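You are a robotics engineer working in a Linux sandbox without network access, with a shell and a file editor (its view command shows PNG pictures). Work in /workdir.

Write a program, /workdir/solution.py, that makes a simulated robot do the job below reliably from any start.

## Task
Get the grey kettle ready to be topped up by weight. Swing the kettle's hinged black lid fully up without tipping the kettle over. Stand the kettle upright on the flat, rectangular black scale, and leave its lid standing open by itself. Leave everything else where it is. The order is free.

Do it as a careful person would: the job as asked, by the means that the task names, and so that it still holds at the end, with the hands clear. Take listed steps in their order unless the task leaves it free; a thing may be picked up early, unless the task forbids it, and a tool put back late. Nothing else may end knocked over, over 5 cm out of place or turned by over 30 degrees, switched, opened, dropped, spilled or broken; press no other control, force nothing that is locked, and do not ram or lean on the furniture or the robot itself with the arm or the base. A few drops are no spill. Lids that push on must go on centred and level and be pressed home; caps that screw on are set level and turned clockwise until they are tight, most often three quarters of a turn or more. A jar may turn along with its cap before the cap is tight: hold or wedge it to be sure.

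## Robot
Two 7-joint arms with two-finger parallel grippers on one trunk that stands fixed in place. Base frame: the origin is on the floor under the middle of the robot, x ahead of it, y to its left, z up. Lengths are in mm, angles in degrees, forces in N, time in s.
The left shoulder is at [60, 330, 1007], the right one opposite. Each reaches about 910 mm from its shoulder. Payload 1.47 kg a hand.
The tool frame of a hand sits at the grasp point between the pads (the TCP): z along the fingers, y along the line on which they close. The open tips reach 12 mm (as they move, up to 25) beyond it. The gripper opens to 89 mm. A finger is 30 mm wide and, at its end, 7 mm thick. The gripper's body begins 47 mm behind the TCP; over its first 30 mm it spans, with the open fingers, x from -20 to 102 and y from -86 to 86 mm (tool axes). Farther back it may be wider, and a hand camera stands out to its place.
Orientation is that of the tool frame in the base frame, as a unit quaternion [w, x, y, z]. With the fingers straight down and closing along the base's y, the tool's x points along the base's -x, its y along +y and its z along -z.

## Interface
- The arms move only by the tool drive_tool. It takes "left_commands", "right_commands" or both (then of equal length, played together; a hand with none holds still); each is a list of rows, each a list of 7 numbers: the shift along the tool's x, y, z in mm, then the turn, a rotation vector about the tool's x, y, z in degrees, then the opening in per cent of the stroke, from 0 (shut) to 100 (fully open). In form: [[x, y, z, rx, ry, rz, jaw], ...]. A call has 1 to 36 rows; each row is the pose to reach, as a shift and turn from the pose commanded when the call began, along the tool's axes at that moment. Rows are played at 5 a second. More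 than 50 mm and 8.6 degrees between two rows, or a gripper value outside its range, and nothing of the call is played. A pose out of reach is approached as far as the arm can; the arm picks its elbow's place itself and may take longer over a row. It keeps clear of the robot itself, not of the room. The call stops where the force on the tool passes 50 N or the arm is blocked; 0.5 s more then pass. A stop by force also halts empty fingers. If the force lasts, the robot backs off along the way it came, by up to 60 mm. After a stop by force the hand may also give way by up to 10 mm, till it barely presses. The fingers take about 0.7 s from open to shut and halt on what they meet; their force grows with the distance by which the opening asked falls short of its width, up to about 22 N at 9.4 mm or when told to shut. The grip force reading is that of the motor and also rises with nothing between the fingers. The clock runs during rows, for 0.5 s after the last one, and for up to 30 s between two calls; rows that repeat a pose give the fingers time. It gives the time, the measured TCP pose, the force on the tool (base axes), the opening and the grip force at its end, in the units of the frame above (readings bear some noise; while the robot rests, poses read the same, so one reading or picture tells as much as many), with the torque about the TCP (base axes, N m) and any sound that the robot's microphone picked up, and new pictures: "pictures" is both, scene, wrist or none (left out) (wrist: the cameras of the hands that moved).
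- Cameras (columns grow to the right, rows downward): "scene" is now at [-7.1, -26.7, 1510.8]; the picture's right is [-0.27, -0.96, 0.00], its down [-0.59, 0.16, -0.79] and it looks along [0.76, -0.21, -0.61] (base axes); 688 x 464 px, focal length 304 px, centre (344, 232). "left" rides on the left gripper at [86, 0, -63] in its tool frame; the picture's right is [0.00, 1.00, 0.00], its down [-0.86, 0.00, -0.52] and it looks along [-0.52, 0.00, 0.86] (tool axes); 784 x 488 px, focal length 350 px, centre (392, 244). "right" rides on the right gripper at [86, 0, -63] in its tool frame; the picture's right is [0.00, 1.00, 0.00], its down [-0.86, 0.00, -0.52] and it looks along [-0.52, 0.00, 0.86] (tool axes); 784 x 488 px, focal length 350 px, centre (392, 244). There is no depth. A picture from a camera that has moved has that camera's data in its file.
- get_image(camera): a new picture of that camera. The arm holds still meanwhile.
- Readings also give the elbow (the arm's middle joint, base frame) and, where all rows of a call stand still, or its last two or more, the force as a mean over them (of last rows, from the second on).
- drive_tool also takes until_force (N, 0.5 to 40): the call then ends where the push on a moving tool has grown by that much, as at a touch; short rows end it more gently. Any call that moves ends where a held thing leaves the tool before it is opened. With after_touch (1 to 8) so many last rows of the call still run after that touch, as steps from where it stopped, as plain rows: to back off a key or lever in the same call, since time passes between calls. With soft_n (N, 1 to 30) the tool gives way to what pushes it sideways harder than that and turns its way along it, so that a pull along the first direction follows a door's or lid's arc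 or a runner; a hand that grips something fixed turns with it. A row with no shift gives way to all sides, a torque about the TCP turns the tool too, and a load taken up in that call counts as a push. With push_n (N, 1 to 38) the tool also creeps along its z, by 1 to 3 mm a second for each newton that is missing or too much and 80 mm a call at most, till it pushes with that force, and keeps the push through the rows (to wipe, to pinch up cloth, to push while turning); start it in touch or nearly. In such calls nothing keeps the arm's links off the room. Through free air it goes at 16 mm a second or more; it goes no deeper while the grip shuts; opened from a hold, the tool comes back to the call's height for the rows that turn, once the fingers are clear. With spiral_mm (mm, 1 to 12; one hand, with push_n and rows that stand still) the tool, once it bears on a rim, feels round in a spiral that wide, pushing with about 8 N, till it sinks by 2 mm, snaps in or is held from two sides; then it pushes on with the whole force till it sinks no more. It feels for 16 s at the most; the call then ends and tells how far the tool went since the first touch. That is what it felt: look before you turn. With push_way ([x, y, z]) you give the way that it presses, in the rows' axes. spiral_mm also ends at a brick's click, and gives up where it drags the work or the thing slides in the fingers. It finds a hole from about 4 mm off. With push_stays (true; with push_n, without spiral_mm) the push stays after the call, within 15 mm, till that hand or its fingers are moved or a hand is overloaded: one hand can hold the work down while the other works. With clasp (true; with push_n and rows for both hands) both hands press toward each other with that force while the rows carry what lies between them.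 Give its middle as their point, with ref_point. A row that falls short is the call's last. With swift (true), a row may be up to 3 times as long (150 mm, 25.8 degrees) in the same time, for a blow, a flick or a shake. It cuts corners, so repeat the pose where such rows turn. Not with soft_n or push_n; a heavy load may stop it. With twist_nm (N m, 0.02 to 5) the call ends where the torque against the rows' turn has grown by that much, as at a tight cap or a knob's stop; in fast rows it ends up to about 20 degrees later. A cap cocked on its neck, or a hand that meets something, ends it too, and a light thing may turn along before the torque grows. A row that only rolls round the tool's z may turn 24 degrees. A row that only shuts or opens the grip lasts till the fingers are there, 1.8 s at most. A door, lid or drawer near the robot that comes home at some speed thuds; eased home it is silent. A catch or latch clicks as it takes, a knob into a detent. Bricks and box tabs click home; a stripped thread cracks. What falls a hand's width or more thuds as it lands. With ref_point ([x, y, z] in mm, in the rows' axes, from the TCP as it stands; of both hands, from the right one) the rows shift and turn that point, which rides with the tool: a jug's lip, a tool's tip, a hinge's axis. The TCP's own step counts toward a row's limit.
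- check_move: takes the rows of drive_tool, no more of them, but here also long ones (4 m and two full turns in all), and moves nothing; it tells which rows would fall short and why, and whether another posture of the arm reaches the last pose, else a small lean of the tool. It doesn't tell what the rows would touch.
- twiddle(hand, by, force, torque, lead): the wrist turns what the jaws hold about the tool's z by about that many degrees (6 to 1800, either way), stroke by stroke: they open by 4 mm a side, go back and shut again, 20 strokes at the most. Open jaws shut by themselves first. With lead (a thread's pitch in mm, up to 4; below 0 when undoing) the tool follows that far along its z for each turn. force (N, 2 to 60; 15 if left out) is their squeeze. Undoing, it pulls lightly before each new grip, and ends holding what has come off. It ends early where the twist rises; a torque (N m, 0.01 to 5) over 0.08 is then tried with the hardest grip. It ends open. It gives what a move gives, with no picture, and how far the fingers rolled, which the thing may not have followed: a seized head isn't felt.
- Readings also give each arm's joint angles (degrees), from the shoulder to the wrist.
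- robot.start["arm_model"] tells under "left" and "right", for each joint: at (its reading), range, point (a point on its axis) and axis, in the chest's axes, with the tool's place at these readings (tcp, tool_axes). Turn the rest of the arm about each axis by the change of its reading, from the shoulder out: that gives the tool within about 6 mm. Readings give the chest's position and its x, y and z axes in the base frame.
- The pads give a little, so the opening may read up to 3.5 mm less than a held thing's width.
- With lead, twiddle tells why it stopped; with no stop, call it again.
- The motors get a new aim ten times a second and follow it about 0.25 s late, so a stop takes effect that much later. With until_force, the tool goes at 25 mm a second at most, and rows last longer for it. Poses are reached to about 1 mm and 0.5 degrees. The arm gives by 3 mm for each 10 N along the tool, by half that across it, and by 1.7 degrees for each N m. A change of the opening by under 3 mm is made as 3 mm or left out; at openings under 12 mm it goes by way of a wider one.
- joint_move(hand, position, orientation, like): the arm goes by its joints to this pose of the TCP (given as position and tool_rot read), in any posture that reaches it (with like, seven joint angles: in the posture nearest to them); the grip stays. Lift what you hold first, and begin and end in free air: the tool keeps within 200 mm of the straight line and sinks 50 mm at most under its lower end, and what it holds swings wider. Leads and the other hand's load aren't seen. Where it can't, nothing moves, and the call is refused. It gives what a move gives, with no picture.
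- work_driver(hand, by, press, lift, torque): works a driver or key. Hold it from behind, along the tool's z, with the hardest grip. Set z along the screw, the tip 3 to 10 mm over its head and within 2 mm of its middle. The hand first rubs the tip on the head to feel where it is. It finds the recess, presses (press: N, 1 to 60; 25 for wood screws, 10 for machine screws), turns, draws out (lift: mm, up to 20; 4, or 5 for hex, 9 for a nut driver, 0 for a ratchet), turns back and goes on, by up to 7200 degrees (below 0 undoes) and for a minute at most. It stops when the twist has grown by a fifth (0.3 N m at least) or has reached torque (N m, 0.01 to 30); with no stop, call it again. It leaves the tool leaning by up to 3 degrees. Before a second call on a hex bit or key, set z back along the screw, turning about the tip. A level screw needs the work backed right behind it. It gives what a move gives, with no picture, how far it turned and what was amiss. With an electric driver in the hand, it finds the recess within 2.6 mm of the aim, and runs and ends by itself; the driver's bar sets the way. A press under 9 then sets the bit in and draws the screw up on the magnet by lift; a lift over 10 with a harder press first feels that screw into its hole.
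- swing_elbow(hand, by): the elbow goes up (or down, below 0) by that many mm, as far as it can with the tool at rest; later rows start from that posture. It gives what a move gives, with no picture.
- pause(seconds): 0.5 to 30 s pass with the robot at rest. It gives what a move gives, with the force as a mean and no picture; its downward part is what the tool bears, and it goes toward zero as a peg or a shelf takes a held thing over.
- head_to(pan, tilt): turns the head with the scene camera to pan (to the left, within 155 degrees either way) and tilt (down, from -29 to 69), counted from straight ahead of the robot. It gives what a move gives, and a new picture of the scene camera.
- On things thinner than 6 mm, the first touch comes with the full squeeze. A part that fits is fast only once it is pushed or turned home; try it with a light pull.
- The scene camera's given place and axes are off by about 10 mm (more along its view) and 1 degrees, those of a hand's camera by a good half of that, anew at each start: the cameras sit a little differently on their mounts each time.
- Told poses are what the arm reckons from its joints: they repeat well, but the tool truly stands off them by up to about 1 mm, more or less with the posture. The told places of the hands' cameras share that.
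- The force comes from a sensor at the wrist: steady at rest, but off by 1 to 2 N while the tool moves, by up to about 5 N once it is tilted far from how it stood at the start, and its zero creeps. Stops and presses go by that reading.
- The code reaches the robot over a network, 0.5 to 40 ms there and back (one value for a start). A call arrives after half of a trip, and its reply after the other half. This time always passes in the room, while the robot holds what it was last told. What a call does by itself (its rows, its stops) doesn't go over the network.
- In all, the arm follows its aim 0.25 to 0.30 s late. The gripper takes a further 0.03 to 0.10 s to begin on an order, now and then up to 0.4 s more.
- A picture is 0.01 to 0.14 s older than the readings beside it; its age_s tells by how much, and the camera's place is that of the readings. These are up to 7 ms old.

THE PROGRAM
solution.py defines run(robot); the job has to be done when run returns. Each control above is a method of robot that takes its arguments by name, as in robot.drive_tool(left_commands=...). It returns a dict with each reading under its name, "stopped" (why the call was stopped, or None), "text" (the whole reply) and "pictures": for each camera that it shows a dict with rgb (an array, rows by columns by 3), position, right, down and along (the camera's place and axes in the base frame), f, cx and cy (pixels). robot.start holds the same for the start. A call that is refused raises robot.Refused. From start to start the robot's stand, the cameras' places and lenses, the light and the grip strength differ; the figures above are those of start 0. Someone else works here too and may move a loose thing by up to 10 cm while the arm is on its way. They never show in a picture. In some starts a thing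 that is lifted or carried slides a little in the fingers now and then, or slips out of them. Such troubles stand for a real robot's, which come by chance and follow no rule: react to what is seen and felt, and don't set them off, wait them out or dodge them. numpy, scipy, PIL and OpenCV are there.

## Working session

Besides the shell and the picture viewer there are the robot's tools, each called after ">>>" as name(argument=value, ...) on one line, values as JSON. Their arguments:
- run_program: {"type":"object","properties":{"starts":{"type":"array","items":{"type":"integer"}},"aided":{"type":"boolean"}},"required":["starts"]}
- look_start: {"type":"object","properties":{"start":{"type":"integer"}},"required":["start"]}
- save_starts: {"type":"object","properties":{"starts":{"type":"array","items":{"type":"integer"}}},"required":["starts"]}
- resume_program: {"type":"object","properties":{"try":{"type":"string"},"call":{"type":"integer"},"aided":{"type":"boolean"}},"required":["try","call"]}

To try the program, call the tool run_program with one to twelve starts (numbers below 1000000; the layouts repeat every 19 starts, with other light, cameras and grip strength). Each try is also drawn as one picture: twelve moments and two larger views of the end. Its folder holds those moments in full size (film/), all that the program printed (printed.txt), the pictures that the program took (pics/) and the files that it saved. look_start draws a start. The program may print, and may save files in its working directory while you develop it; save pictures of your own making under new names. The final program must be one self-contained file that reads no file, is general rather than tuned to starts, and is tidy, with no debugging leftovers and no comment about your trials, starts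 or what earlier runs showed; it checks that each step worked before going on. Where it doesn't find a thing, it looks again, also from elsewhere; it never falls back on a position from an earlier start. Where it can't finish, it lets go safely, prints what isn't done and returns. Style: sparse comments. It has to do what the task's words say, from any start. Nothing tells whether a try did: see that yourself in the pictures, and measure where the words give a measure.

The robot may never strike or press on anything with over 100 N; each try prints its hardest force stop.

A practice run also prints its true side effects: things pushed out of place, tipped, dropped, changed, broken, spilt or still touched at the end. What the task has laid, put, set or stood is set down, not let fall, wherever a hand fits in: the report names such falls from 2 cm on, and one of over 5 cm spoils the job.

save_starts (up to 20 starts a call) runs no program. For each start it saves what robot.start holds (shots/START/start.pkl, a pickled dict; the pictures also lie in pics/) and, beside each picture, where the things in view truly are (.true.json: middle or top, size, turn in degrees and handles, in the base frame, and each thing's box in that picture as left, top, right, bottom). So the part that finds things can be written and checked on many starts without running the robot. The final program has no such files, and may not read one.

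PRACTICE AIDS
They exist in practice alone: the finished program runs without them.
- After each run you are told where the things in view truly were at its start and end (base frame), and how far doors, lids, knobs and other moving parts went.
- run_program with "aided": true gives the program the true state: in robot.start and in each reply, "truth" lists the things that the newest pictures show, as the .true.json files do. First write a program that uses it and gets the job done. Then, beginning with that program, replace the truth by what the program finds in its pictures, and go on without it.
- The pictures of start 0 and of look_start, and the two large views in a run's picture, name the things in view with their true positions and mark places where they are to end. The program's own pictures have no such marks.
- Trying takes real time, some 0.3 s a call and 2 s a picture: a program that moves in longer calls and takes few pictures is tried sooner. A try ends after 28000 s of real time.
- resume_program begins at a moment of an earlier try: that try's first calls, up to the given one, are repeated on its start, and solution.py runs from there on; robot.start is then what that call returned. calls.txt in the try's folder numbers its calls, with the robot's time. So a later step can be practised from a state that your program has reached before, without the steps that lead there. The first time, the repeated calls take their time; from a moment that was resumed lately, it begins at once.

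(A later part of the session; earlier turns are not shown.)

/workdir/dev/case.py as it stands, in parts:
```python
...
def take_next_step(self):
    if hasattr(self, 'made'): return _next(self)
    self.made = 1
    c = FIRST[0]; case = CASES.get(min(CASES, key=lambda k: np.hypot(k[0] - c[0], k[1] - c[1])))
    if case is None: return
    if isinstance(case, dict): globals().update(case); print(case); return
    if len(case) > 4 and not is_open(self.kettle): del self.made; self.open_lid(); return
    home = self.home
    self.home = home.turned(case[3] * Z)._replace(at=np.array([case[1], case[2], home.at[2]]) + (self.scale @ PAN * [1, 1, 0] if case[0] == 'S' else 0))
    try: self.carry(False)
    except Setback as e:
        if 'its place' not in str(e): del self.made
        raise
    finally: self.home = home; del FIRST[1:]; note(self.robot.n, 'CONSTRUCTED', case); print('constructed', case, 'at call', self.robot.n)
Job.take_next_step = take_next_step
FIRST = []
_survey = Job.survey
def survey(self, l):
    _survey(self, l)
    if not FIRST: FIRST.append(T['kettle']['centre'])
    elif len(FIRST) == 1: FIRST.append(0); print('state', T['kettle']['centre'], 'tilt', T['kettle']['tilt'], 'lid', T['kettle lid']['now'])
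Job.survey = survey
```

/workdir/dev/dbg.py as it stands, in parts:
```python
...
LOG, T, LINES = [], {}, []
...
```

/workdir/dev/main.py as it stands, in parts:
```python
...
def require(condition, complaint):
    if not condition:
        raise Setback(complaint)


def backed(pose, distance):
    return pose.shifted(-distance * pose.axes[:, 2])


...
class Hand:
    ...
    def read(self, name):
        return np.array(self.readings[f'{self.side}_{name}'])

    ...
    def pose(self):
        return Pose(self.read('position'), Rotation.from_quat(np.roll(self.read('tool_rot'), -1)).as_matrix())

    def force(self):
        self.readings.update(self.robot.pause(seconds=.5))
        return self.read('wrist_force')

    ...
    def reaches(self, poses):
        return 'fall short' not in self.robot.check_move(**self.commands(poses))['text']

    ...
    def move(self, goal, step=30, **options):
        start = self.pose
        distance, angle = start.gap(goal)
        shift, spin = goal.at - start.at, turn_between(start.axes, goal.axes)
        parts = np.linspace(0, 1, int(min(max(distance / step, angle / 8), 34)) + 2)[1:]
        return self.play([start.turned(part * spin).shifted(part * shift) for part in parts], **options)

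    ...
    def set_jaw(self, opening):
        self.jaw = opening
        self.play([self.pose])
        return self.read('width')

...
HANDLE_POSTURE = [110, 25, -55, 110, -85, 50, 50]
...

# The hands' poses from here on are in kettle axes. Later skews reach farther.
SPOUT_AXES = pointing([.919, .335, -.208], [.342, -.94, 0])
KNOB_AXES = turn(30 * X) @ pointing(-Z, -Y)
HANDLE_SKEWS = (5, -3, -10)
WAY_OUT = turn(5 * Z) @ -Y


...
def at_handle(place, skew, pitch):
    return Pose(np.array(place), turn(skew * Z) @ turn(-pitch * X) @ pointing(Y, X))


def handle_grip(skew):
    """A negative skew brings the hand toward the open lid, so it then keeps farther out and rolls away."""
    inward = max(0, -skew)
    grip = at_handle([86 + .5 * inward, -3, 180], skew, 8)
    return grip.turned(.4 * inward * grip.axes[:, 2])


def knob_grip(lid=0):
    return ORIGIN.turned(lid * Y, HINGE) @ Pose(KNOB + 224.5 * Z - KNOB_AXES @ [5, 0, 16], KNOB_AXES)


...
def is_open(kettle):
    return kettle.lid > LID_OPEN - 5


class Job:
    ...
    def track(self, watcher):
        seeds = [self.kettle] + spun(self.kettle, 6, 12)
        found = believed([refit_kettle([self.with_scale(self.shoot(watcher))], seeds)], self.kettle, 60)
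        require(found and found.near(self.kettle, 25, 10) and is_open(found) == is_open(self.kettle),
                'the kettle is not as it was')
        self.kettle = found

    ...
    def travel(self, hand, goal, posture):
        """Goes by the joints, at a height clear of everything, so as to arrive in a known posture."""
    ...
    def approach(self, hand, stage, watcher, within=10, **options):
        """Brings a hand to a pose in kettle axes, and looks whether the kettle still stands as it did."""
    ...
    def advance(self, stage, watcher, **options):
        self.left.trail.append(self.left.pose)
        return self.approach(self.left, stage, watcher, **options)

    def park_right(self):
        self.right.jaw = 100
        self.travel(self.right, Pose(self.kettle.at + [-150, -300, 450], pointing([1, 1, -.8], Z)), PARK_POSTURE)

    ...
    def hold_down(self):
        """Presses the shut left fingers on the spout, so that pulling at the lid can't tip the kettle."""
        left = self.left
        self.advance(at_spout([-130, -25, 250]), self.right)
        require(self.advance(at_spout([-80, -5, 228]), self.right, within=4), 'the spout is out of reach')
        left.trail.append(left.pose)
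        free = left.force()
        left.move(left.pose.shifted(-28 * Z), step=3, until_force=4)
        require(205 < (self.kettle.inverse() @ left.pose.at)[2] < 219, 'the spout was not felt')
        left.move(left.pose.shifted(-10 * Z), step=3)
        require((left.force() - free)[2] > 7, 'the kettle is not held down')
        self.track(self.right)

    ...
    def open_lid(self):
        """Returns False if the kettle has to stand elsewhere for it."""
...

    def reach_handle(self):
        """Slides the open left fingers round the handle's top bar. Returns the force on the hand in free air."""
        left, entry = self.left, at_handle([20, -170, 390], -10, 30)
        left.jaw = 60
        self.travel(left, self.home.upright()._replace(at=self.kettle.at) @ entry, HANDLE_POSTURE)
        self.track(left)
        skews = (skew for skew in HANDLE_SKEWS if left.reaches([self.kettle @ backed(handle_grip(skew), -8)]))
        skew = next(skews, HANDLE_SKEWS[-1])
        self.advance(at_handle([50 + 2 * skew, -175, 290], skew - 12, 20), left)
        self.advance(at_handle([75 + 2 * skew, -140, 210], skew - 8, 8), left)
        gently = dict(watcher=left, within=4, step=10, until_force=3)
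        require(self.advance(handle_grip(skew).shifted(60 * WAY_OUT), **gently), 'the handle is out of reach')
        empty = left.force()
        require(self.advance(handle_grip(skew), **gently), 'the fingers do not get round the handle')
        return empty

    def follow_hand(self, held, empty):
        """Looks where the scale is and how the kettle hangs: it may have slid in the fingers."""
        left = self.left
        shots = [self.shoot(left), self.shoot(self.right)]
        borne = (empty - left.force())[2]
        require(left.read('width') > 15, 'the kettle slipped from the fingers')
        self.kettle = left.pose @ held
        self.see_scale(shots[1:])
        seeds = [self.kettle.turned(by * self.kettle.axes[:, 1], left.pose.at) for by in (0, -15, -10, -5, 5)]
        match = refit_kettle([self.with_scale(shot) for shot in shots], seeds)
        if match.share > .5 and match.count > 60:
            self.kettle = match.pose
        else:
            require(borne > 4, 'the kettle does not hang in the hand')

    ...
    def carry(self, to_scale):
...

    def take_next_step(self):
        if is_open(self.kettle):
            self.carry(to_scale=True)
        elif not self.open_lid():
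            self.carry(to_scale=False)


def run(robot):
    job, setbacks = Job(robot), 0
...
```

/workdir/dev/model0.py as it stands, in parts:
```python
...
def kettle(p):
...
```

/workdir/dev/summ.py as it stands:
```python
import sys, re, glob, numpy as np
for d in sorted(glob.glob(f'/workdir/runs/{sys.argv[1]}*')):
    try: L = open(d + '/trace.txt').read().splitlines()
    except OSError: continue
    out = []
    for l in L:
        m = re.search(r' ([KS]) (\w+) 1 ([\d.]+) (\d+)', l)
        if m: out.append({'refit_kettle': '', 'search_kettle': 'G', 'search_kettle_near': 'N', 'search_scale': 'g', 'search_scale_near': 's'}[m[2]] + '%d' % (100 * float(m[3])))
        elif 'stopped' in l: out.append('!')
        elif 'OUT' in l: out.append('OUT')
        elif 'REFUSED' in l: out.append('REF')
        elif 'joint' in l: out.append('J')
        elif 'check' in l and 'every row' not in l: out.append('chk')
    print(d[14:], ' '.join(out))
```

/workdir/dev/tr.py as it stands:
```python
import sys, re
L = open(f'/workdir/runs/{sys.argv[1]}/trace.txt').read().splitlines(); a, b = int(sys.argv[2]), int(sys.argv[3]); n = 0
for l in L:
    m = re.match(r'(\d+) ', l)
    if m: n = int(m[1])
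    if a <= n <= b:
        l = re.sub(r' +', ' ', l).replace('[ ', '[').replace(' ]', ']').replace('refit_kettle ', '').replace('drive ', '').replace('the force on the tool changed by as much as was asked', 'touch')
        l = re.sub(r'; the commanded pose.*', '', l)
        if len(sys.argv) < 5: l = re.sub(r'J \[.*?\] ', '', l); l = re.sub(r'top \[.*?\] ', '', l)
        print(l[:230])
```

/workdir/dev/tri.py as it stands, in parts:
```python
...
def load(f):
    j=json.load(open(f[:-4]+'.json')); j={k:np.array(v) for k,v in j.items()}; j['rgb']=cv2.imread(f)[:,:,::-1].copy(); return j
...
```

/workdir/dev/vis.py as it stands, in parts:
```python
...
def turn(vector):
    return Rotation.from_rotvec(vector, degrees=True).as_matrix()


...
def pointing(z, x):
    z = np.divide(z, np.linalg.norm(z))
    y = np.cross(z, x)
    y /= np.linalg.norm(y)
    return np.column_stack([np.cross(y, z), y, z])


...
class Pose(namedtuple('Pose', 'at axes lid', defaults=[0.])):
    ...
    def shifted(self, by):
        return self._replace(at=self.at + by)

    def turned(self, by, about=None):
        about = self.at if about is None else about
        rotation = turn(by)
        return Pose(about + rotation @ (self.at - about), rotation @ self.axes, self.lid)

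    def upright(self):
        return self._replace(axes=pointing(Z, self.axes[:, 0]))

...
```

```bash
cd /workdir/dev; export OMP_NUM_THREADS=1 OPENBLAS_NUM_THREADS=1; cat > disp.py <<'EOF'
import pickle, glob, numpy as np, re, sys
for f in sorted(glob.glob('../runs/0[12]*/log.pkl')):
    try: L = pickle.load(open(f, 'rb'))
    except Exception: continue
    if not L or not isinstance(L[0], dict) or 'T' not in L[0]: continue
    try: held = [int(m[1]) for l in open(f[:-7] + 'trace.txt') if (m := re.match(r'(\d+) drive left .* w ([\d.]+)', l)) and 15 < float(m[2]) < 40]
    except OSError: continue
    prev = None
    for e in L:
        k = e['T'].get('kettle')
        if not k: continue
        a = np.radians(k['yaw']); c = np.array(k['centre'][:2]) - 31.5 * np.array([np.cos(a), np.sin(a)])
        if prev is not None and np.linalg.norm(c - prev[0]) > 25 and not any(abs(h - e['n']) < 14 for h in held):
            d = c - prev[0]; print(f[8:19], e['n'], prev[0].round(), '->', c.round(), round(np.linalg.norm(d)), 'dir', round(np.degrees(np.arctan2(d[1], d[0]))), 'yaw', prev[1], k['yaw'] - prev[1])
        prev = c, k['yaw']
EOF
python disp.py
```

```text
014_start12 42 [650. -21.] -> [594.   4.] 60 dir 156 yaw -86.0 10.0
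014_start21 12 [ 603. -148.] -> [ 571. -195.] 57 dir -124 yaw -93.0 -2.0
014_start24 12 [603. -93.] -> [517. -58.] 93 dir 158 yaw -96.0 -6.0
014_start29 42 [612. -85.] -> [ 632. -177.] 94 dir -78 yaw -87.0 0.0
016_start22 10 [ 588. -123.] -> [568. -75.] 52 dir 113 yaw -96.0 0.0
016_start24 42 [602. -94.] -> [ 697. -103.] 95 dir -5 yaw -95.0 0.0
016_start29 12 [612. -84.] -> [ 534. -108.] 82 dir -163 yaw -87.0 -3.0
017_start34 42 [ 613. -138.] -> [ 589. -235.] 100 dir -104 yaw -94.0 1.0
017_start37 10 [602. -91.] -> [ 598. -147.] 56 dir -94 yaw -93.0 0.0
017_start40 42 [ 603. -148.] -> [ 568. -194.] 58 dir -127 yaw -93.0 0.0
017_start41 42 [ 588. -124.] -> [ 590. -206.] 82 dir -89 yaw -96.0 -1.0
018_start33 12 [ 607. -106.] -> [ 641. -152.] 57 dir -54 yaw -89.0 0.0
018_start33 15 [ 641. -152.] -> [ 657. -173.] 26 dir -53 yaw -89.0 0.0
019_start33 14 [ 607. -106.] -> [ 625. -184.] 80 dir -77 yaw -89.0 1.0
019_start33 101 [620.  12.] -> [604. -13.] 30 dir -122 yaw -88.0 -4.0
020_start31 156 [652. -20.] -> [643. -70.] 51 dir -101 yaw -87.0 -1.0
020_start36 133 [613. 107.] -> [414. 122.] 200 dir 176 yaw -98.0 2.0
020_start36 141 [416. 122.] -> [282. 154.] 137 dir 167 yaw -97.0 84.0
022_start45 50 [609. -93.] -> [ 598. -160.] 68 dir -99 yaw -94.0 0.0
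022_start49 50 [ 593. -105.] -> [ 573. -172.] 70 dir -106 yaw -91.0 -1.0
022_start50 15 [650. -20.] -> [614. -61.] 54 dir -131 yaw -86.0 -3.0
022_start50 22 [614. -61.] -> [594. -82.] 29 dir -134 yaw -89.0 0.0
022_start53 17 [ 615. -136.] -> [ 559. -154.] 59 dir -162 yaw -95.0 -4.0
024_start55 15 [ 595. -112.] -> [ 537. -110.] 57 dir 178 yaw -91.0 -3.0
024_start56 48 [602. -91.] -> [682. -86.] 81 dir 4 yaw -93.0 4.0
```

```bash
cd /workdir; cp dev/main.py dev/main4.py; python - <<'EOF'
s = open('dev/main.py').read()
def rep(a, b):
    global s
    assert s.count(a) == 1, (s.count(a), a)
    s = s.replace(a, b)
def between(a, b, new):
    global s
    i = s.index(a); j = s.index(b, i); s = s[:i] + new + s[j:]
rep(' Later skews reach farther.', '')
rep('''HANDLE_SKEWS = (5, -3, -10)
WAY_OUT = turn(5 * Z) @ -Y
''', '''CARRYING_GRIP = Pose(np.array([86, -3, 180]), turn(5 * Z) @ turn(-8 * X) @ pointing(Y, X))
TURNING_GRIP = Pose(np.array([123, 0, 130]), pointing([-.5, .87, -.55], Z))
WAY_OUT = turn(5 * Z) @ -Y
''')
between('def handle_grip', 'def knob_grip', '')
between('    def reach_handle', '    def follow_hand', '''    def face_handle(self):
        """Brings the left hand above and in front of the handle, and returns whether it can reach it."""
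        left, entry = self.left, at_handle([20, -170, 390], -10, 30)
        self.park_right()
        left.jaw = 60
        self.travel(left, self.home.upright()._replace(at=self.kettle.at) @ entry, HANDLE_POSTURE)
        self.track(left)
        return left.reaches([self.kettle @ backed(CARRYING_GRIP, -8)])

    def turn_handle_nearer(self):
        right = self.right
        right.jaw = 55
        try:
            for distance in (130, 60):
                require(self.approach(right, backed(TURNING_GRIP, distance), right), 'the handle is out of reach')
            require(right.move(self.kettle @ TURNING_GRIP, step=10, until_force=3) and 20 < right.set_jaw(0) < 33,
                    'the handle was missed')
            right.move(right.pose.turned(-18 * Z, self.kettle @ [-45, 0, 0]), step=5, until_force=10)
        finally:
            right.set_jaw(55)
            right.move(backed(right.pose, 70), step=10)
            self.park_right()

    def reach_handle(self):
        """Slides the open left fingers round the handle's top bar. Returns the force on the hand in free air."""
        left = self.left
        self.advance(at_handle([60, -175, 290], -7, 20), left)
        self.advance(at_handle([85, -140, 210], -3, 8), left)
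        gently = dict(watcher=left, within=4, step=10, until_force=3)
        require(self.advance(CARRYING_GRIP.shifted(60 * WAY_OUT), **gently), 'the handle is out of reach')
        empty = left.force()
        require(self.advance(CARRYING_GRIP, **gently), 'the fingers do not get round the handle')
        return empty

''')
rep('''        left = self.left
        self.park_right()
        try:
            empty''', '''        left = self.left
        try:
            empty''')
between('    def take_next_step', '\n\ndef run', '''    def take_next_step(self):
        if not is_open(self.kettle) and self.open_lid():
            return
        if self.face_handle():
            self.carry(to_scale=is_open(self.kettle))
        else:
            self.turn_handle_nearer()
''')
open('dev/main.py', 'w').write(s)
c = open('dev/case.py').read()
c = c.replace('''    self.home = home.turned(case[3] * Z)''', '''    self.face_handle()
    self.home = home.turned(case[3] * Z)''')
c = c.replace('''Job.take_next_step = take_next_step
''', '''def shove(self, by):
    right = self.right; self.park_right(); right.jaw = 55
    try:
        for distance in (130, 60): require(self.approach(right, backed(TURNING_GRIP, distance), right), 'x out of reach')
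        require(right.move(self.kettle @ TURNING_GRIP, step=10, until_force=3) and 20 < right.set_jaw(0) < 33, 'x missed')
        right.move(right.pose.turned(by * Z, self.kettle @ [-45, 0, 0]), step=5, until_force=10); self.shoved = 1
    finally:
        right.set_jaw(55); right.move(backed(right.pose, 70), step=10); self.park_right(); del FIRST[1:]; print('shoved at', self.robot.n)
def step2(self):
    c = FIRST[0]; by = SHOVES.get(min(CASES, key=lambda k: np.hypot(k[0] - c[0], k[1] - c[1])))
    if hasattr(self, 'made') and by and not hasattr(self, 'shoved'): return shove(self, by)
    take_next_step(self)
SHOVES = {}
Job.take_next_step = step2
''')
c = c.replace("T['kettle']['centre'], 'tilt'", "T['kettle']['centre'], T['kettle']['yaw'], 'tilt'")
open('dev/case.py', 'w').write(c)
EOF
cat > dev/c1.py <<'EOF'
CASES = {(591,-134): ('A', 680, -160, 0, 'open'), (580,-87): ('A', 610, -190, 0), (608,-137): ('A', 610, -230, 0, 'open'), (594,-143): ('A', 720, -100, -5), (652,-51): ('A', 740, -30, 0, 'open')}
SHOVES = {(591,-134): 20, (580,-87): 25, (608,-137): 20, (594,-143): 25, (652,-51): 30}
EOF
cat dev/vis.py dev/main.py dev/dbg.py dev/case.py dev/c1.py > solution.py; python -c "
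import ast;ast.parse(open('solution.py').read())"; awk 'length>120' dev/vis.py dev/main.py
```

```text
(no output)
```

>>> run_program(starts=[30,31,32,33,36], aided=true)

```text
start 30: the program ran to its end; ended at 379 s after 262 calls; force stops 0; side effects: none; picture: runs/026_start30/film.png
truly, at the start (base frame, mm): kettle lid middle [593.0, -106.0, 972.0], turned to -0.0 degrees (shut 0.0, open 82.0); kettle middle [591.0, -134.0, 871.0], turned -91.0 degrees; kitchen scale pan top [615.0, 117.0, 791.0], turned -91.0 degrees
truly, at the end (base frame, mm): kettle lid middle [602.0, 63.0, 1047.0], turned to 82.0 degrees (shut 0.0, open 82.0); kettle middle [607.0, 84.0, 889.0], turned -106.0 degrees; tea box middle [832.0, -528.0, 1419.0], turned -84.0 degrees; kettle switch middle [508.0, 87.0, 813.0], turned to 0.0 degrees (shut 0.0, open 14.0); kitchen scale tare button middle [510.0, 65.0, 792.0], slid to -0.0 (shut 0.0, open 2.0); mug middle [494.0, -440.0, 820.0], turned -126.0 degrees; mug middle [510.0, -610.0, 820.0], turned -151.0 degrees; kitchen scale middle [597.0, 118.0, 782.0], turned -91.0 degrees
truly, parts that move: kettle lid turns from 0 (shut) to 82 (open) degrees: -0 at the start, -0 to 82 on the way, 82 at the end; kitchen scale tare button slides from 0 (shut) to 2 (open) mm: -0 at the start, -0 to -0 on the way, -0 at the end; kettle switch turns from 0 (shut) to 14 (open) degrees: -0 at the start, -0 to -0 on the way, 0 at the end; top cutlery unit drawer slides from 0 (shut) to 437 (open) mm: 0 at the start, 0 to 0 on the way, 0 at the end; second cutlery unit drawer slides from 0 (shut) to 437 (open) mm: 0 at the start, 0 to 0 on the way, 0 at the end
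state [592.0, -135.0, 871.0] -91.0 tilt 0 lid 81.9
constructed ('A', 680, -160, 0, 'open') at call 101
state [677.0, -192.0, 871.0] -91.0 tilt 0 lid 81.8
shoved at 115
Setback: the kettle is not as it was.
state [677.0, -192.0, 871.0] -91.0 tilt 0 lid 81.8
shoved at 132
state [697.0, -189.0, 871.0] -68.0 tilt 0 lid 81.9
Setback: the kettle is not as it was.
Done: the kettle stands on the scale with its lid up.
calls 262 t 379.0

start 31: the program ran to its end; ended at 348 s after 243 calls; force stops 0; side effects: none; picture: runs/026_start31/film.png
truly, at the start (base frame, mm): kettle lid middle [651.0, -23.0, 972.0], turned to -0.0 degrees (shut 0.0, open 82.0); kettle middle [652.0, -51.0, 871.0], turned -86.0 degrees; kitchen scale pan top [653.0, 201.0, 791.0], turned -86.0 degrees
truly, at the end (base frame, mm): kettle lid middle [654.0, 148.0, 1047.0], turned to 81.8 degrees (shut 0.0, open 82.0); kettle middle [654.0, 169.0, 889.0], turned -90.0 degrees; kettle switch middle [557.0, 145.0, 813.0], turned to 0.0 degrees (shut 0.0, open 14.0); kitchen scale tare button middle [553.0, 139.0, 792.0], slid to -0.0 (shut 0.0, open 2.0); mug middle [583.0, -365.0, 820.0], turned -121.0 degrees; kitchen scale middle [635.0, 199.0, 782.0], turned -86.0 degrees
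truly, parts that move: kettle lid turns from 0 (shut) to 82 (open) degrees: -0 at the start, -0 to 82 on the way, 81.8 at the end; kitchen scale tare button slides from 0 (shut) to 2 (open) mm: -0 at the start, -0 to -0 on the way, -0 at the end; kettle switch turns from 0 (shut) to 14 (open) degrees: -0 at the start, -0 to -0 on the way, 0 at the end; top cutlery unit drawer slides from 0 (shut) to 437 (open) mm: 0 at the start, 0 to 0 on the way, 0 at the end
Setback: the kettle is not as it was.
state [580.0, -54.0, 871.0] -89.0 tilt 0 lid -0.0
constructed ('A', 740, -30, 0, 'open') at call 115
state [742.0, -62.0, 871.0] -87.0 tilt 0 lid 81.8
shoved at 132
state [773.0, -52.0, 871.0] -52.0 tilt 0 lid 81.8
Done: the kettle stands on the scale with its lid up.
calls 243 t 347.5

start 32: the program ran to its end; ended at 392 s after 280 calls; force stops 0; side effects: none; picture: runs/026_start32/film.png
truly, at the start (base frame, mm): kettle lid middle [581.0, -59.0, 972.0], turned to -0.0 degrees (shut 0.0, open 82.0); kettle middle [580.0, -87.0, 871.0], turned -91.0 degrees; kitchen scale pan top [603.0, 164.0, 791.0], turned -91.0 degrees; kettle switch middle [483.0, -108.0, 795.0], turned to -0.0 degrees (shut 0.0, open 14.0); kitchen scale tare button middle [498.0, 112.0, 792.0], slid to -0.0 (shut 0.0, open 2.0)
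truly, at the end (base frame, mm): kettle lid middle [603.0, 113.0, 1047.0], turned to 81.8 degrees (shut 0.0, open 82.0); kettle middle [603.0, 134.0, 889.0], turned -92.0 degrees; kettle switch middle [506.0, 114.0, 813.0], turned to 0.0 degrees (shut 0.0, open 14.0); kitchen scale tare button middle [498.0, 112.0, 792.0], slid to -0.0 (shut 0.0, open 2.0); mug middle [499.0, -563.0, 820.0], turned -151.0 degrees; mug middle [483.0, -393.0, 820.0], turned -126.0 degrees; kitchen scale middle [585.0, 165.0, 782.0], turned -91.0 degrees
truly, parts that move: kettle lid turns from 0 (shut) to 82 (open) degrees: -0 at the start, -0 to 82 on the way, 81.8 at the end; kettle switch turns from 0 (shut) to 14 (open) degrees: -0 at the start, -0 to -0 on the way, 0 at the end; kitchen scale tare button slides from 0 (shut) to 2 (open) mm: -0 at the start, -0 to -0 on the way, -0 at the end; top cutlery unit drawer slides from 0 (shut) to 437 (open) mm: 0 at the start, 0 to 0 on the way, 0 at the end; second cutlery unit drawer slides from 0 (shut) to 437 (open) mm: 0 at the start, 0 to 0 on the way, 0 at the end
constructed ('A', 610, -190, 0) at call 83
state [591.0, -223.0, 871.0] -82.0 tilt 0 lid -0.0
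shoved at 100
state [614.0, -215.0, 871.0] -53.0 tilt 0 lid -0.0
Done: the kettle stands on the scale with its lid up.
calls 280 t 391.6

start 33: the program ran to its end; ended at 376 s after 292 calls; force stops 0; side effects: none; picture: runs/026_start33/film.png
truly, at the start (base frame, mm): kettle lid middle [608.0, -109.0, 972.0], turned to -0.0 degrees (shut 0.0, open 82.0); kettle middle [608.0, -137.0, 871.0], turned -89.0 degrees; kitchen scale pan top [621.0, 115.0, 791.0], turned -89.0 degrees
truly, at the end (base frame, mm): kettle lid middle [611.0, 62.0, 1047.0], turned to 82.0 degrees (shut 0.0, open 82.0); kettle middle [615.0, 83.0, 889.0], turned -103.0 degrees; kettle switch middle [516.0, 82.0, 813.0], turned to 0.0 degrees (shut 0.0, open 14.0); kitchen scale tare button middle [518.0, 58.0, 792.0], slid to -0.0 (shut 0.0, open 2.0); mug middle [523.0, -447.0, 820.0], turned -124.0 degrees; kitchen scale middle [603.0, 115.0, 782.0], turned -89.0 degrees; mug middle [546.0, -616.0, 820.0], turned -149.0 degrees
truly, parts that move: kettle lid turns from 0 (shut) to 82 (open) degrees: -0 at the start, -0 to 82 on the way, 82 at the end; kitchen scale tare button slides from 0 (shut) to 2 (open) mm: -0 at the start, -0 to -0 on the way, -0 at the end; kettle switch turns from 0 (shut) to 14 (open) degrees: -0 at the start, -0 to -0 on the way, 0 at the end; top cutlery unit drawer slides from 0 (shut) to 437 (open) mm: 0 at the start, 0 to 0 on the way, 0 at the end; second cutlery unit drawer slides from 0 (shut) to 437 (open) mm: 0 at the start, 0 to 0 on the way, 0 at the end
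state [608.0, -137.0, 871.0] -89.0 tilt 0 lid 82.0
constructed ('A', 610, -230, 0, 'open') at call 155
Setback: the kettle does not get to its place.
state [603.0, -240.0, 871.0] -92.0 tilt 0 lid 81.8
shoved at 172
state [617.0, -242.0, 871.0] -65.0 tilt 0 lid 81.9
Done: the kettle stands on the scale with its lid up.
calls 292 t 375.6

start 36: the program ran to its end; ended at 281 s after 197 calls; force stops 0; side effects: none; picture: runs/026_start36/film.png
truly, at the start (base frame, mm): kettle lid middle [595.0, -115.0, 972.0], turned to -0.0 degrees (shut 0.0, open 82.0); kettle middle [594.0, -143.0, 871.0], turned -91.0 degrees; kitchen scale pan top [614.0, 108.0, 791.0], turned -91.0 degrees
truly, at the end (base frame, mm): kettle lid middle [614.0, 54.0, 1047.0], turned to 81.7 degrees (shut 0.0, open 82.0); kettle middle [613.0, 76.0, 889.0], turned -90.0 degrees; tea box middle [840.0, -534.0, 1419.0], turned -84.0 degrees; kettle switch middle [517.0, 52.0, 813.0], turned to 0.0 degrees (shut 0.0, open 14.0); kitchen scale tare button middle [510.0, 54.0, 792.0], slid to -0.0 (shut 0.0, open 2.0); mug middle [501.0, -451.0, 820.0], turned -126.0 degrees; tea tin middle [839.0, -679.0, 1436.0], turned -86.0 degrees; kitchen scale middle [596.0, 108.0, 782.0], turned -91.0 degrees; kettle base plug middle [930.0, -405.0, 943.0], turned -91.0 degrees
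truly, parts that move: kettle lid turns from 0 (shut) to 82 (open) degrees: -0 at the start, -0 to 82 on the way, 81.7 at the end; kettle switch turns from 0 (shut) to 14 (open) degrees: -0 at the start, -0 to -0 on the way, 0 at the end; kitchen scale tare button slides from 0 (shut) to 2 (open) mm: -0 at the start, -0 to -0 on the way, -0 at the end; top cutlery unit drawer slides from 0 (shut) to 437 (open) mm: 0 at the start, 0 to 0 on the way, 0 at the end
constructed ('A', 720, -100, -5) at call 57
state [718.0, -133.0, 871.0] -97.0 tilt 0 lid -0.0
shoved at 74
state [743.0, -130.0, 871.0] -67.0 tilt 0 lid -0.0
Done: the kettle stands on the scale with its lid up.
calls 197 t 281.3
```

```bash
cd /workdir/dev; python summ.py 026; python tr.py 026_start30 104 200 j | grep -v ' S search' | sed -E 's/top \[[^]]*\] //' | cut -c1-170
```

```text
026_start30 G92 G90 g100 g100 J J 99 96 96 94 ! 97 82 J N83 N91 s87 s92 J J 86 85 85 78 73 s100 78 s100 78 s100 78 ! N85 N87 s84 s80 J 84 74 J N87 N87 s88 s84 J 85 80 J N84 N87 s84 s78 J J 83 chk 78 67 J N82 N85 s76 s80 J J 82 chk 79 82 J N84 N83 s75 s81 J J 83 chk 84 74 J N83 N87 s84 s81 J J 81 82 83 79 77 s100 81 s100 80 s100 78 s98 77 s99 80 s100 77 s100 76 ! N93 N98 s98 s75
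026_start31 G93 G93 g100 g100 J J 98 93 93 10 J N36 N85 s100 s100 J J 96 92 90 89 ! 92 79 J N85 N92 s100 s98 J J 89 93 86 86 83 s100 84 s100 83 s100 82 s100 82 s100 80 ! N86 N92 s69 s94 J 88 90 OUT J N84 N88 s70 s87 J J 85 chk 85 80 J N81 N88 s71 s94 J J 83 chk 86 84 J N88 N88 s70 s99 J J 87 88 82 81 80 s100 84 s100 70 s100 70 s99 65 s99 67 s100 68 ! N96 N98 s100 s98
026_start32 G87 G92 g100 g92 J J 92 92 89 94 72 s100 75 s100 77 s100 90 s100 87 s100 87 ! OUT N86 N85 s92 s80 J 88 89 J N90 N87 s83 s91 J J 89 chk 88 89 J N87 N85 s87 s93 J J 97 86 84 82 ! 84 77 J N76 N89 s47 s88 J J 81 chk 87 84 J N86 N86 s73 s96 J J 86 89 82 81 75 s99 83 s99 82 s100 80 s99 78 s96 77 s100 80 s98 77 s94 76 s100 80 ! N95 N96 s98 s98
026_start33 G39 G91 g100 g97 J J 98 93 93 92 ! 94 78 J N87 N89 s100 s90 J J 92 90 93 86 82 s100 81 s100 80 s100 85 s100 88 OUT s100 87 OUT s100 87 OUT s100 87 OUT s100 87 OUT s100 87 OUT s100 87 OUT s100 88 OUT s100 87 OUT s100 87 OUT s100 87 OUT s100 86 OUT s100 86 OUT s100 88 OUT s100 87 OUT s100 87 OUT s100 85 ! N89 N83 s80 s89 J 86 87 J N81 N86 s83 s99 J J 82 chk 79 83 J N87 N85 s33 s99 J J 88 chk 85 83 REF J N89 N84 s23 s94 J J 91 91 94 85 74 s100 82 s100 85 s100 83 s100 85 s100 78 s100 83 s100 84 s100 77 s98 78 ! N97 N100 s96 s92
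026_start36 G30 G93 g100 g100 J J 85 88 85 82 68 s100 79 ! s100 80 s100 81 s100 82 s100 83 ! N86 N91 s63 s90 J 87 83 J N87 N86 s57 s80 J J 98 96 96 92 ! 95 83 OUT J N86 N89 s7 s79 J J 86 chk 80 71 J N85 N85 s90 s83 J J 85 82 84 78 75 s100 76 s100 79 s100 80 s100 84 s99 80 s97 74 s100 77 ! N95 N95 s98 s82
104 right t 147.7 [439.4 -404. 1252.1] J [24 -46 -39 122 25 63 -64] F [-0.2 0.3 -0.3] w 88.8 
105 joint right t 148.9 [528.3 -462.1 1252.2] J [41 -28 -60 104 32 67 -74] F [0. 0.1 -0.1] w 88.8 
106 right t 150.1 [527.9 -462.1 1220.9] J [40 -30 -60 109 32 63 -77] F [0. 0.2 0.] w 88.8 
107 right t 153.0 [576.3 -340.2 963.3] J [82 -52 -76 143 64 -16 -113] F [-0.1 0.1 -0.2] w 48.7 
 K 1 0.84 164 [676.4 -159.7 770.2] tilt 0.6 lid 81.8 err [-1. 0.8 -2.8] [-0.4 0.4 0.4] low 769 true tilt 0 low 773 lid 81.8 0.4
109 right t 154.9 [630.5 -307.4 930.8] J [101 -61 -87 135 54 -25 -111] F [-0.2 0.1 -0.1] w 48.7 
 K 1 0.74 137 [676.8 -159.9 770.9] tilt 0.5 lid 0.0 err [-0.6 0.6 -2.1] [-0.4 0.1 0.4] low 770 true tilt 0 low 773 lid 81.8 0.5
111 right t 156.6 [630.6 -307.2 930.7] J [102 -61 -87 135 54 -25 -111] F [-0.2 0. -0.2] w 48.7 
112 right t 159.0 [577.2 -336.3 964.6] J [82 -50 -76 144 61 -14 -110] F [-0.2 0.2 -0.4] w 48.7 
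113 right t 161.7 [578. -336.3 1252.8] J [25 -26 -27 119 33 35 -53] F [-0.1 -0.1 -0.2] w 88.8 
114 joint right t 163.1 [526.4 -460. 1251.7] J [38 -28 -59 104 34 67 -75] F [0. 0.1 -0.2] w 88.8 
115 right t 164.3 [526.3 -459.8 1220.4] J [37 -29 -59 109 34 64 -78] F [-0.2 0.1 -0.2] w 88.8 
 K search_kettle_near 1 0.87 221 [677.7 -162.4 770.8] tilt 0.4 lid 81.7 err [0.3 -1.9 -2.2] [-0.2 0.3 -0.4] low 770 true tilt 0 low 773 lid 81.8 1.1
 K search_kettle_near 1 0.87 121 [674.2 -158.2 764.9] tilt 0.9 lid 82.0 err [-3.1 2.3 -8.1] [-0.3 0.9 0.8] low 764 true tilt 0 low 773 lid 81.8 1.0
118 right t 168.0 [526.6 -459.4 1251.9] J [38 -27 -59 104 34 67 -74] F [-0.1 0.1 -0.5] w 88.8 
119 joint right t 168.8 [527.8 -462.6 1252.1] J [39 -27 -59 104 34 67 -75] F [-0.3 0.3 -0.5] w 88.8 
120 right t 169.9 [527.8 -462.5 1220.5] J [38 -29 -59 109 34 64 -78] F [0. 0.1 0.] w 88.8 
121 right t 173.0 [573.7 -337.2 964.7] J [83 -52 -74 142 73 -16 -121] F [0.1 0.6 -0.3] w 48.7 
 K 1 0.85 159 [676.5 -159.7 769.6] tilt 0.7 lid 82.0 err [-0.9 0.8 -3.4] [-0.5 0.5 0.5] low 769 true tilt 0 low 773 lid 81.8 0.4
123 right t 174.9 [630.1 -308.2 929.5] J [102 -64 -86 133 61 -26 -119] F [-0.1 -0.1 -0.2] w 48.7 
 K 1 0.8 139 [677.4 -160.2 770.8] tilt 0.6 lid 82.0 err [-0. 0.2 -2.2] [-0.6 -0. 0.4] low 770 true tilt 0 low 773 lid 81.8 0.5
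125 right t 178.7 [676. -281.6 902.6] J [114 -70 -91 124 54 -31 -118] F [0. 0.1 -0.1] w 48.7 
126 right t 180.1 [676. -281.9 902.6] J [114 -71 -91 125 52 -32 -118] F [-0.5 -1.4 -0.1] w 23.5 
127 right t 183.3 [732.7 -272. 902.4] J [129 -47 -121 106 50 17 -110] F [-2.2 -1.6 -0.3] w 22.9 
128 right t 184.5 [732.9 -271.7 902.7] J [128 -48 -120 106 50 17 -110] F [0. 0.3 -0.1] w 49.1 
129 right t 186.8 [692.6 -318.1 935.5] J [116 -39 -116 113 53 24 -111] F [-0.1 0.3 -0.2] w 49.1 
130 right t 189.8 [692.8 -317.3 1252.9] J [113 -16 -115 84 41 56 -71] F [0. 0.3 -0.3] w 88.8 
131 joint right t 192.0 [526.5 -460.1 1251.9] J [39 -28 -59 104 34 67 -75] F [-0.2 0.3 -0.1] w 88.8 
132 right t 193.2 [528. -460.3 1220.5] J [38 -29 -59 109 34 64 -78] F [0. 0.3 -0.1] w 88.8 
 K search_kettle_near 1 0.84 218 [685.5 -161.3 770.9] tilt 0.2 lid 81.7 err [0.4 -1.5 -2.1] [-0.2 0.1 -0.] low 771 true tilt 0 low 773 lid 81.9 1.2
 K search_kettle_near 1 0.87 129 [682.4 -159. 765.9] tilt 1.0 lid 82.0 err [-2.8 0.8 -7.1] [-0.4 0.9 0.9] low 765 true tilt 0 low 773 lid 81.9 1.0
135 right t 196.8 [527.8 -460.2 1252.4] J [39 -28 -59 104 34 67 -75] F [-0.1 0.3 -0.2] w 88.8 
136 joint right t 197.7 [535.5 -461.4 1251.8] J [41 -26 -61 103 35 67 -76] F [-0.2 0.3 -0.3] w 88.8 
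137 right t 198.8 [535.5 -460.9 1221.1] J [40 -27 -61 108 35 64 -78] F [-0.2 0.2 0.] w 88.8 
138 left t 200.0 [505.4 -177.1 1252.2] J [86 14 -33 80 -42 48 -27] F [-0.1 0.6 1.2] w 53.1 
139 joint left t 202.0 [515.1 -178.2 1252.4] J [46 14 16 77 -58 56 -22] F [-0.1 0.6 1.] w 53.1 
140 left t 203.6 [515.4 -178.3 1160.4] J [45 13 14 91 -65 47 -9] F [-0.3 0.5 1.5] w 53.1 
 K 1 0.83 229 [685.2 -161.4 770.9] tilt 0.3 lid 81.7 err [0. -1.6 -2.1] [-0.2 0.1 0.] low 771 true tilt 0 low 773 lid 81.9 0.3
142 check left hand would fall short: row 1 (row 1: the arm is stretched; short by 92.0 mm and 13.0 degrees; no clear posture reaches the last pose from here)
143 right t 207.1 [661.1 -365. 963.1] J [103 -37 -110 115 43 33 -105] F [-0.2 0.3 -0.2] w 48.7 
 K 1 0.78 152 [682.7 -159.4 769.1] tilt 0.9 lid 82.0 err [-2.4 0.4 -3.9] [-0.7 0.5 0.8] low 768 true tilt 0 low 773 lid 81.9 0.4
145 right t 209.0 [699.3 -312.8 929.7] J [116 -44 -115 110 40 25 -103] F [-0.1 0. 0.] w 48.7 
 K 1 0.67 123 [684.7 -159.6 770.9] tilt 0.5 lid 0.0 err [-0.4 0.2 -2.1] [-0.5 -0.1 0.6] low 770 true tilt 0 low 773 lid 81.9 0.5
147 right t 210.6 [699.1 -312.9 929.9] J [116 -44 -115 110 40 25 -103] F [0. 0.1 -0.1] w 48.7 
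148 right t 212.9 [662.3 -361.1 964.3] J [104 -37 -110 114 42 34 -103] F [0. 0.4 -0.2] w 48.7 
149 right t 215.7 [662. -360.8 1252.2] J [100 -20 -105 84 36 63 -72] F [0. 0.3 -0.3] w 88.8 
150 joint right t 217.6 [532.2 -459.7 1251.4] J [41 -28 -60 104 32 66 -74] F [0. 0.1 -0.1] w 88.8 
151 right t 218.8 [532.7 -458.7 1219.9] J [40 -29 -60 109 33 63 -77] F [-0.3 0.4 -0.3] w 88.8 
 K search_kettle_near 1 0.82 226 [685.3 -161.3 770.9] tilt 0.2 lid 81.7 err [0.1 -1.5 -2.1] [-0.2 0.1 0.1] low 771 true tilt 0 low 773 lid 81.9 1.2
 K search_kettle_near 1 0.85 127 [683.1 -159.4 765.9] tilt 1.0 lid 82.0 err [-2.1 0.4 -7.1] [-0.5 0.8 0.6] low 765 true tilt 0 low 773 lid 81.9 1.1
154 right t 222.6 [533.1 -458.6 1251.4] J [42 -28 -60 104 32 66 -74] F [-0.1 0.2 -0.2] w 88.8 
155 joint right t 223.4 [535.4 -461. 1252.1] J [42 -28 -62 103 33 66 -74] F [-0.2 0.1 -0.2] w 88.8 
156 right t 224.6 [535.6 -462.1 1221.1] J [42 -29 -62 108 33 63 -78] F [-0.2 0.2 -0.1] w 88.8 
157 left t 226.1 [515.2 -178.1 1251.8] J [45 14 16 77 -58 56 -22] F [-0.2 0.7 1.3] w 53.1 
158 joint left t 226.9 [515.4 -177.8 1251.7] J [45 14 16 77 -58 56 -22] F [-0.2 0.7 1.3] w 53.1 
159 left t 228.5 [514.3 -178.2 1161.1] J [45 13 14 91 -65 48 -9] F [-0.1 0.7 1.3] w 53.1 
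 K 1 0.82 229 [685.1 -161.5 770.5] tilt 0.3 lid 81.5 err [-0.1 -1.7 -2.5] [-0.2 0.2 0.1] low 770 true tilt 0 low 773 lid 81.9 0.3
161 check left hand would fall short: row 1 (row 1: the arm is stretched; short by 92.0 mm and 13.0 degrees; no clear posture reaches the last pose from here)
162 right t 231.8 [661.3 -363.4 963.6] J [101 -40 -108 116 39 31 -102] F [-0.2 0.2 -0.2] w 48.7 
 K 1 0.79 152 [683.3 -159.5 769.3] tilt 0.7 lid 81.5 err [-1.8 0.3 -3.7] [-0.7 0.3 1.] low 768 true tilt 0 low 773 lid 81.9 0.4
164 right t 233.7 [700. -313. 929.2] J [116 -45 -114 111 38 24 -102] F [-0.3 0.1 -0.1] w 48.7 
 K 1 0.82 134 [682.2 -158.7 772.] tilt 0.4 lid 82.0 err [-3. 1.1 -1.] [0.1 0.4 1.2] low 771 true tilt 0 low 773 lid 81.9 0.5
166 right t 237.5 [730.7 -272.2 901.8] J [126 -52 -118 105 36 20 -101] F [-0.3 0. -0.2] w 48.7 
167 right t 238.6 [730.8 -272.9 901.7] J [126 -51 -118 105 36 19 -102] F [0.4 -1.2 -0.2] w 23.5 
168 right t 242.4 [679.6 -285.2 901.7] J [113 -56 -100 125 45 -13 -105] F [0.9 0.6 -2.2] w 22.9 
169 right t 244.6 [679.5 -285.3 902.3] J [112 -58 -100 125 45 -13 -105] F [-0.3 0.1 -0.2] w 49.1 
170 right t 246.9 [629.3 -320.1 936.5] J [96 -50 -91 135 47 -6 -102] F [-0.3 0.3 -0.3] w 49.1 
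171 right t 249.9 [630.1 -320.2 1252.7] J [52 -19 -51 108 33 38 -57] F [-0.2 0.2 -0.3] w 88.8 
172 joint right t 251.2 [531.9 -458.9 1252.] J [42 -29 -60 104 32 65 -73] F [-0.4 0.2 0.] w 88.8 
173 right t 252.4 [532. -459. 1221.7] J [41 -30 -60 109 32 62 -76] F [-0.4 0.2 -0.2] w 88.8 
 K search_kettle_near 1 0.84 232 [670.9 -164.4 770.8] tilt 0.4 lid 81.8 err [0.2 -1.9 -2.2] [-0.4 0.2 -0.5] low 770 true tilt 0 low 773 lid 81.9 1.2
 K search_kettle_near 1 0.83 116 [668.9 -161.4 765.] tilt 0.8 lid 82.0 err [-1.8 1.2 -8.] [-0.3 0.7 0.6] low 764 true tilt 0 low 773 lid 81.9 1.0
176 right t 256.1 [532.2 -458.4 1252.3] J [42 -29 -60 104 32 66 -73] F [-0.1 0.2 -0.3] w 88.8 
177 joint right t 257.0 [521.3 -464.9 1252.3] J [39 -29 -59 104 32 67 -74] F [-0.2 0.2 -0.3] w 88.8 
178 right t 258.1 [520.7 -464. 1220.5] J [38 -31 -59 110 32 64 -77] F [-0.2 0.3 -0.2] w 88.8 
179 left t 259.7 [514.7 -178.6 1251.9] J [45 14 16 77 -58 56 -22] F [-0.1 0.6 1.2] w 53.1 
180 joint left t 260.8 [500.5 -181.5 1251.9] J [57 13 4 79 -54 55 -22] F [-0.1 0.6 1.1] w 53.1 
181 left t 262.3 [500.5 -181.2 1160.6] J [56 12 3 92 -63 47 -9] F [-0.1 0.6 1.2] w 53.1 
 K 1 0.83 222 [670.6 -164.4 770.9] tilt 0.4 lid 81.7 err [-0.2 -1.8 -2.1] [-0.3 0.3 -0.5] low 770 true tilt 0 low 773 lid 81.9 0.3
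183 check left hand would fall short: row 1 (row 1: the arm is stretched; short by 8.0 mm and 1.0 degrees; no clear posture reaches the last pose from here; it 
184 right t 265.5 [582. -347.9 964.7] J [77 -38 -78 140 69 4 -116] F [-0.2 0.3 -0.3] w 48.7 
 K 1 0.84 162 [669.6 -162.3 769.4] tilt 0.7 lid 82.0 err [-1.2 0.2 -3.6] [-0.5 0.5 0.4] low 768 true tilt 0 low 773 lid 81.9 0.4
186 right t 267.4 [636.9 -313.5 929.7] J [101 -52 -91 129 69 -10 -124] F [-0.2 0.2 -0.2] w 48.7 
 K 1 0.74 127 [670.4 -162.3 770.8] tilt 0.5 lid 82.0 err [-0.4 0.3 -2.2] [-0.5 -0. 0.3] low 770 true tilt 0 low 773 lid 81.9 0.4
188 right t 271.1 [680.1 -283.8 901.9] J [113 -63 -95 121 61 -18 -124] F [-0.2 0.3 -0.2] w 48.7 
189 right t 272.5 [680.1 -284.1 901.8] J [114 -63 -95 122 60 -19 -124] F [-0.2 -0.6 -0.2] w 23.5 
190 right t 276.2 [628.4 -279.7 902.] J [116 -82 -87 137 40 -60 -106] F [0.9 0.4 -0.3] w 22.9 
191 right t 278.2 [627.4 -279.8 902.4] J [116 -82 -87 137 40 -60 -105] F [0. 0.4 -0.2] w 49.1 
192 right t 280.6 [568.9 -296.2 936.4] J [106 -81 -78 148 47 -62 -105] F [-0.1 0.2 -0.4] w 49.1 
193 right t 284.4 [569.8 -296.4 1251.9] J [2 -27 0 126 30 25 -36] F [-0.2 0.3 -0.2] w 88.8 
194 joint right t 286.3 [520.1 -462. 1251.7] J [36 -28 -57 105 34 67 -75] F [-0.1 0.4 -0.1] w 88.8 
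195 right t 287.4 [520.6 -462.9 1220.9] J [36 -29 -58 110 34 64 -78] F [-0.3 0.3 0.] w 88.8 
 K search_kettle_near 1 0.83 222 [659.3 -161.9 770.2] tilt 0.4 lid 82.0 err [0.2 -1.4 -2.8] [-0.2 0.4 -0.3] low 770 true tilt 0 low 773 lid 81.9 1.2
 K search_kettle_near 1 0.87 104 [658.7 -160.3 762.9] tilt 1.0 lid 82.0 err [-0.4 0.2 -10.1] [-0.7 0.7 -0.2] low 762 true tilt 0 low 773 lid 81.9 1.1
198 right t 291.2 [520.7 -463.1 1251.8] J [37 -28 -58 104 34 68 -75] F [0. 0.3 -0.1] w 88.8 
199 joint right t 292.1 [509.7 -461.9 1251.8] J [35 -30 -56 106 33 68 -75] F [-0.1 0.3 -0.2] w 88.8 
200 right t 293.2 [508.3 -462. 1220.4] J [33 -32 -55 112 32 64 -77] F [0. 0.4 0.] w 88.8 
```

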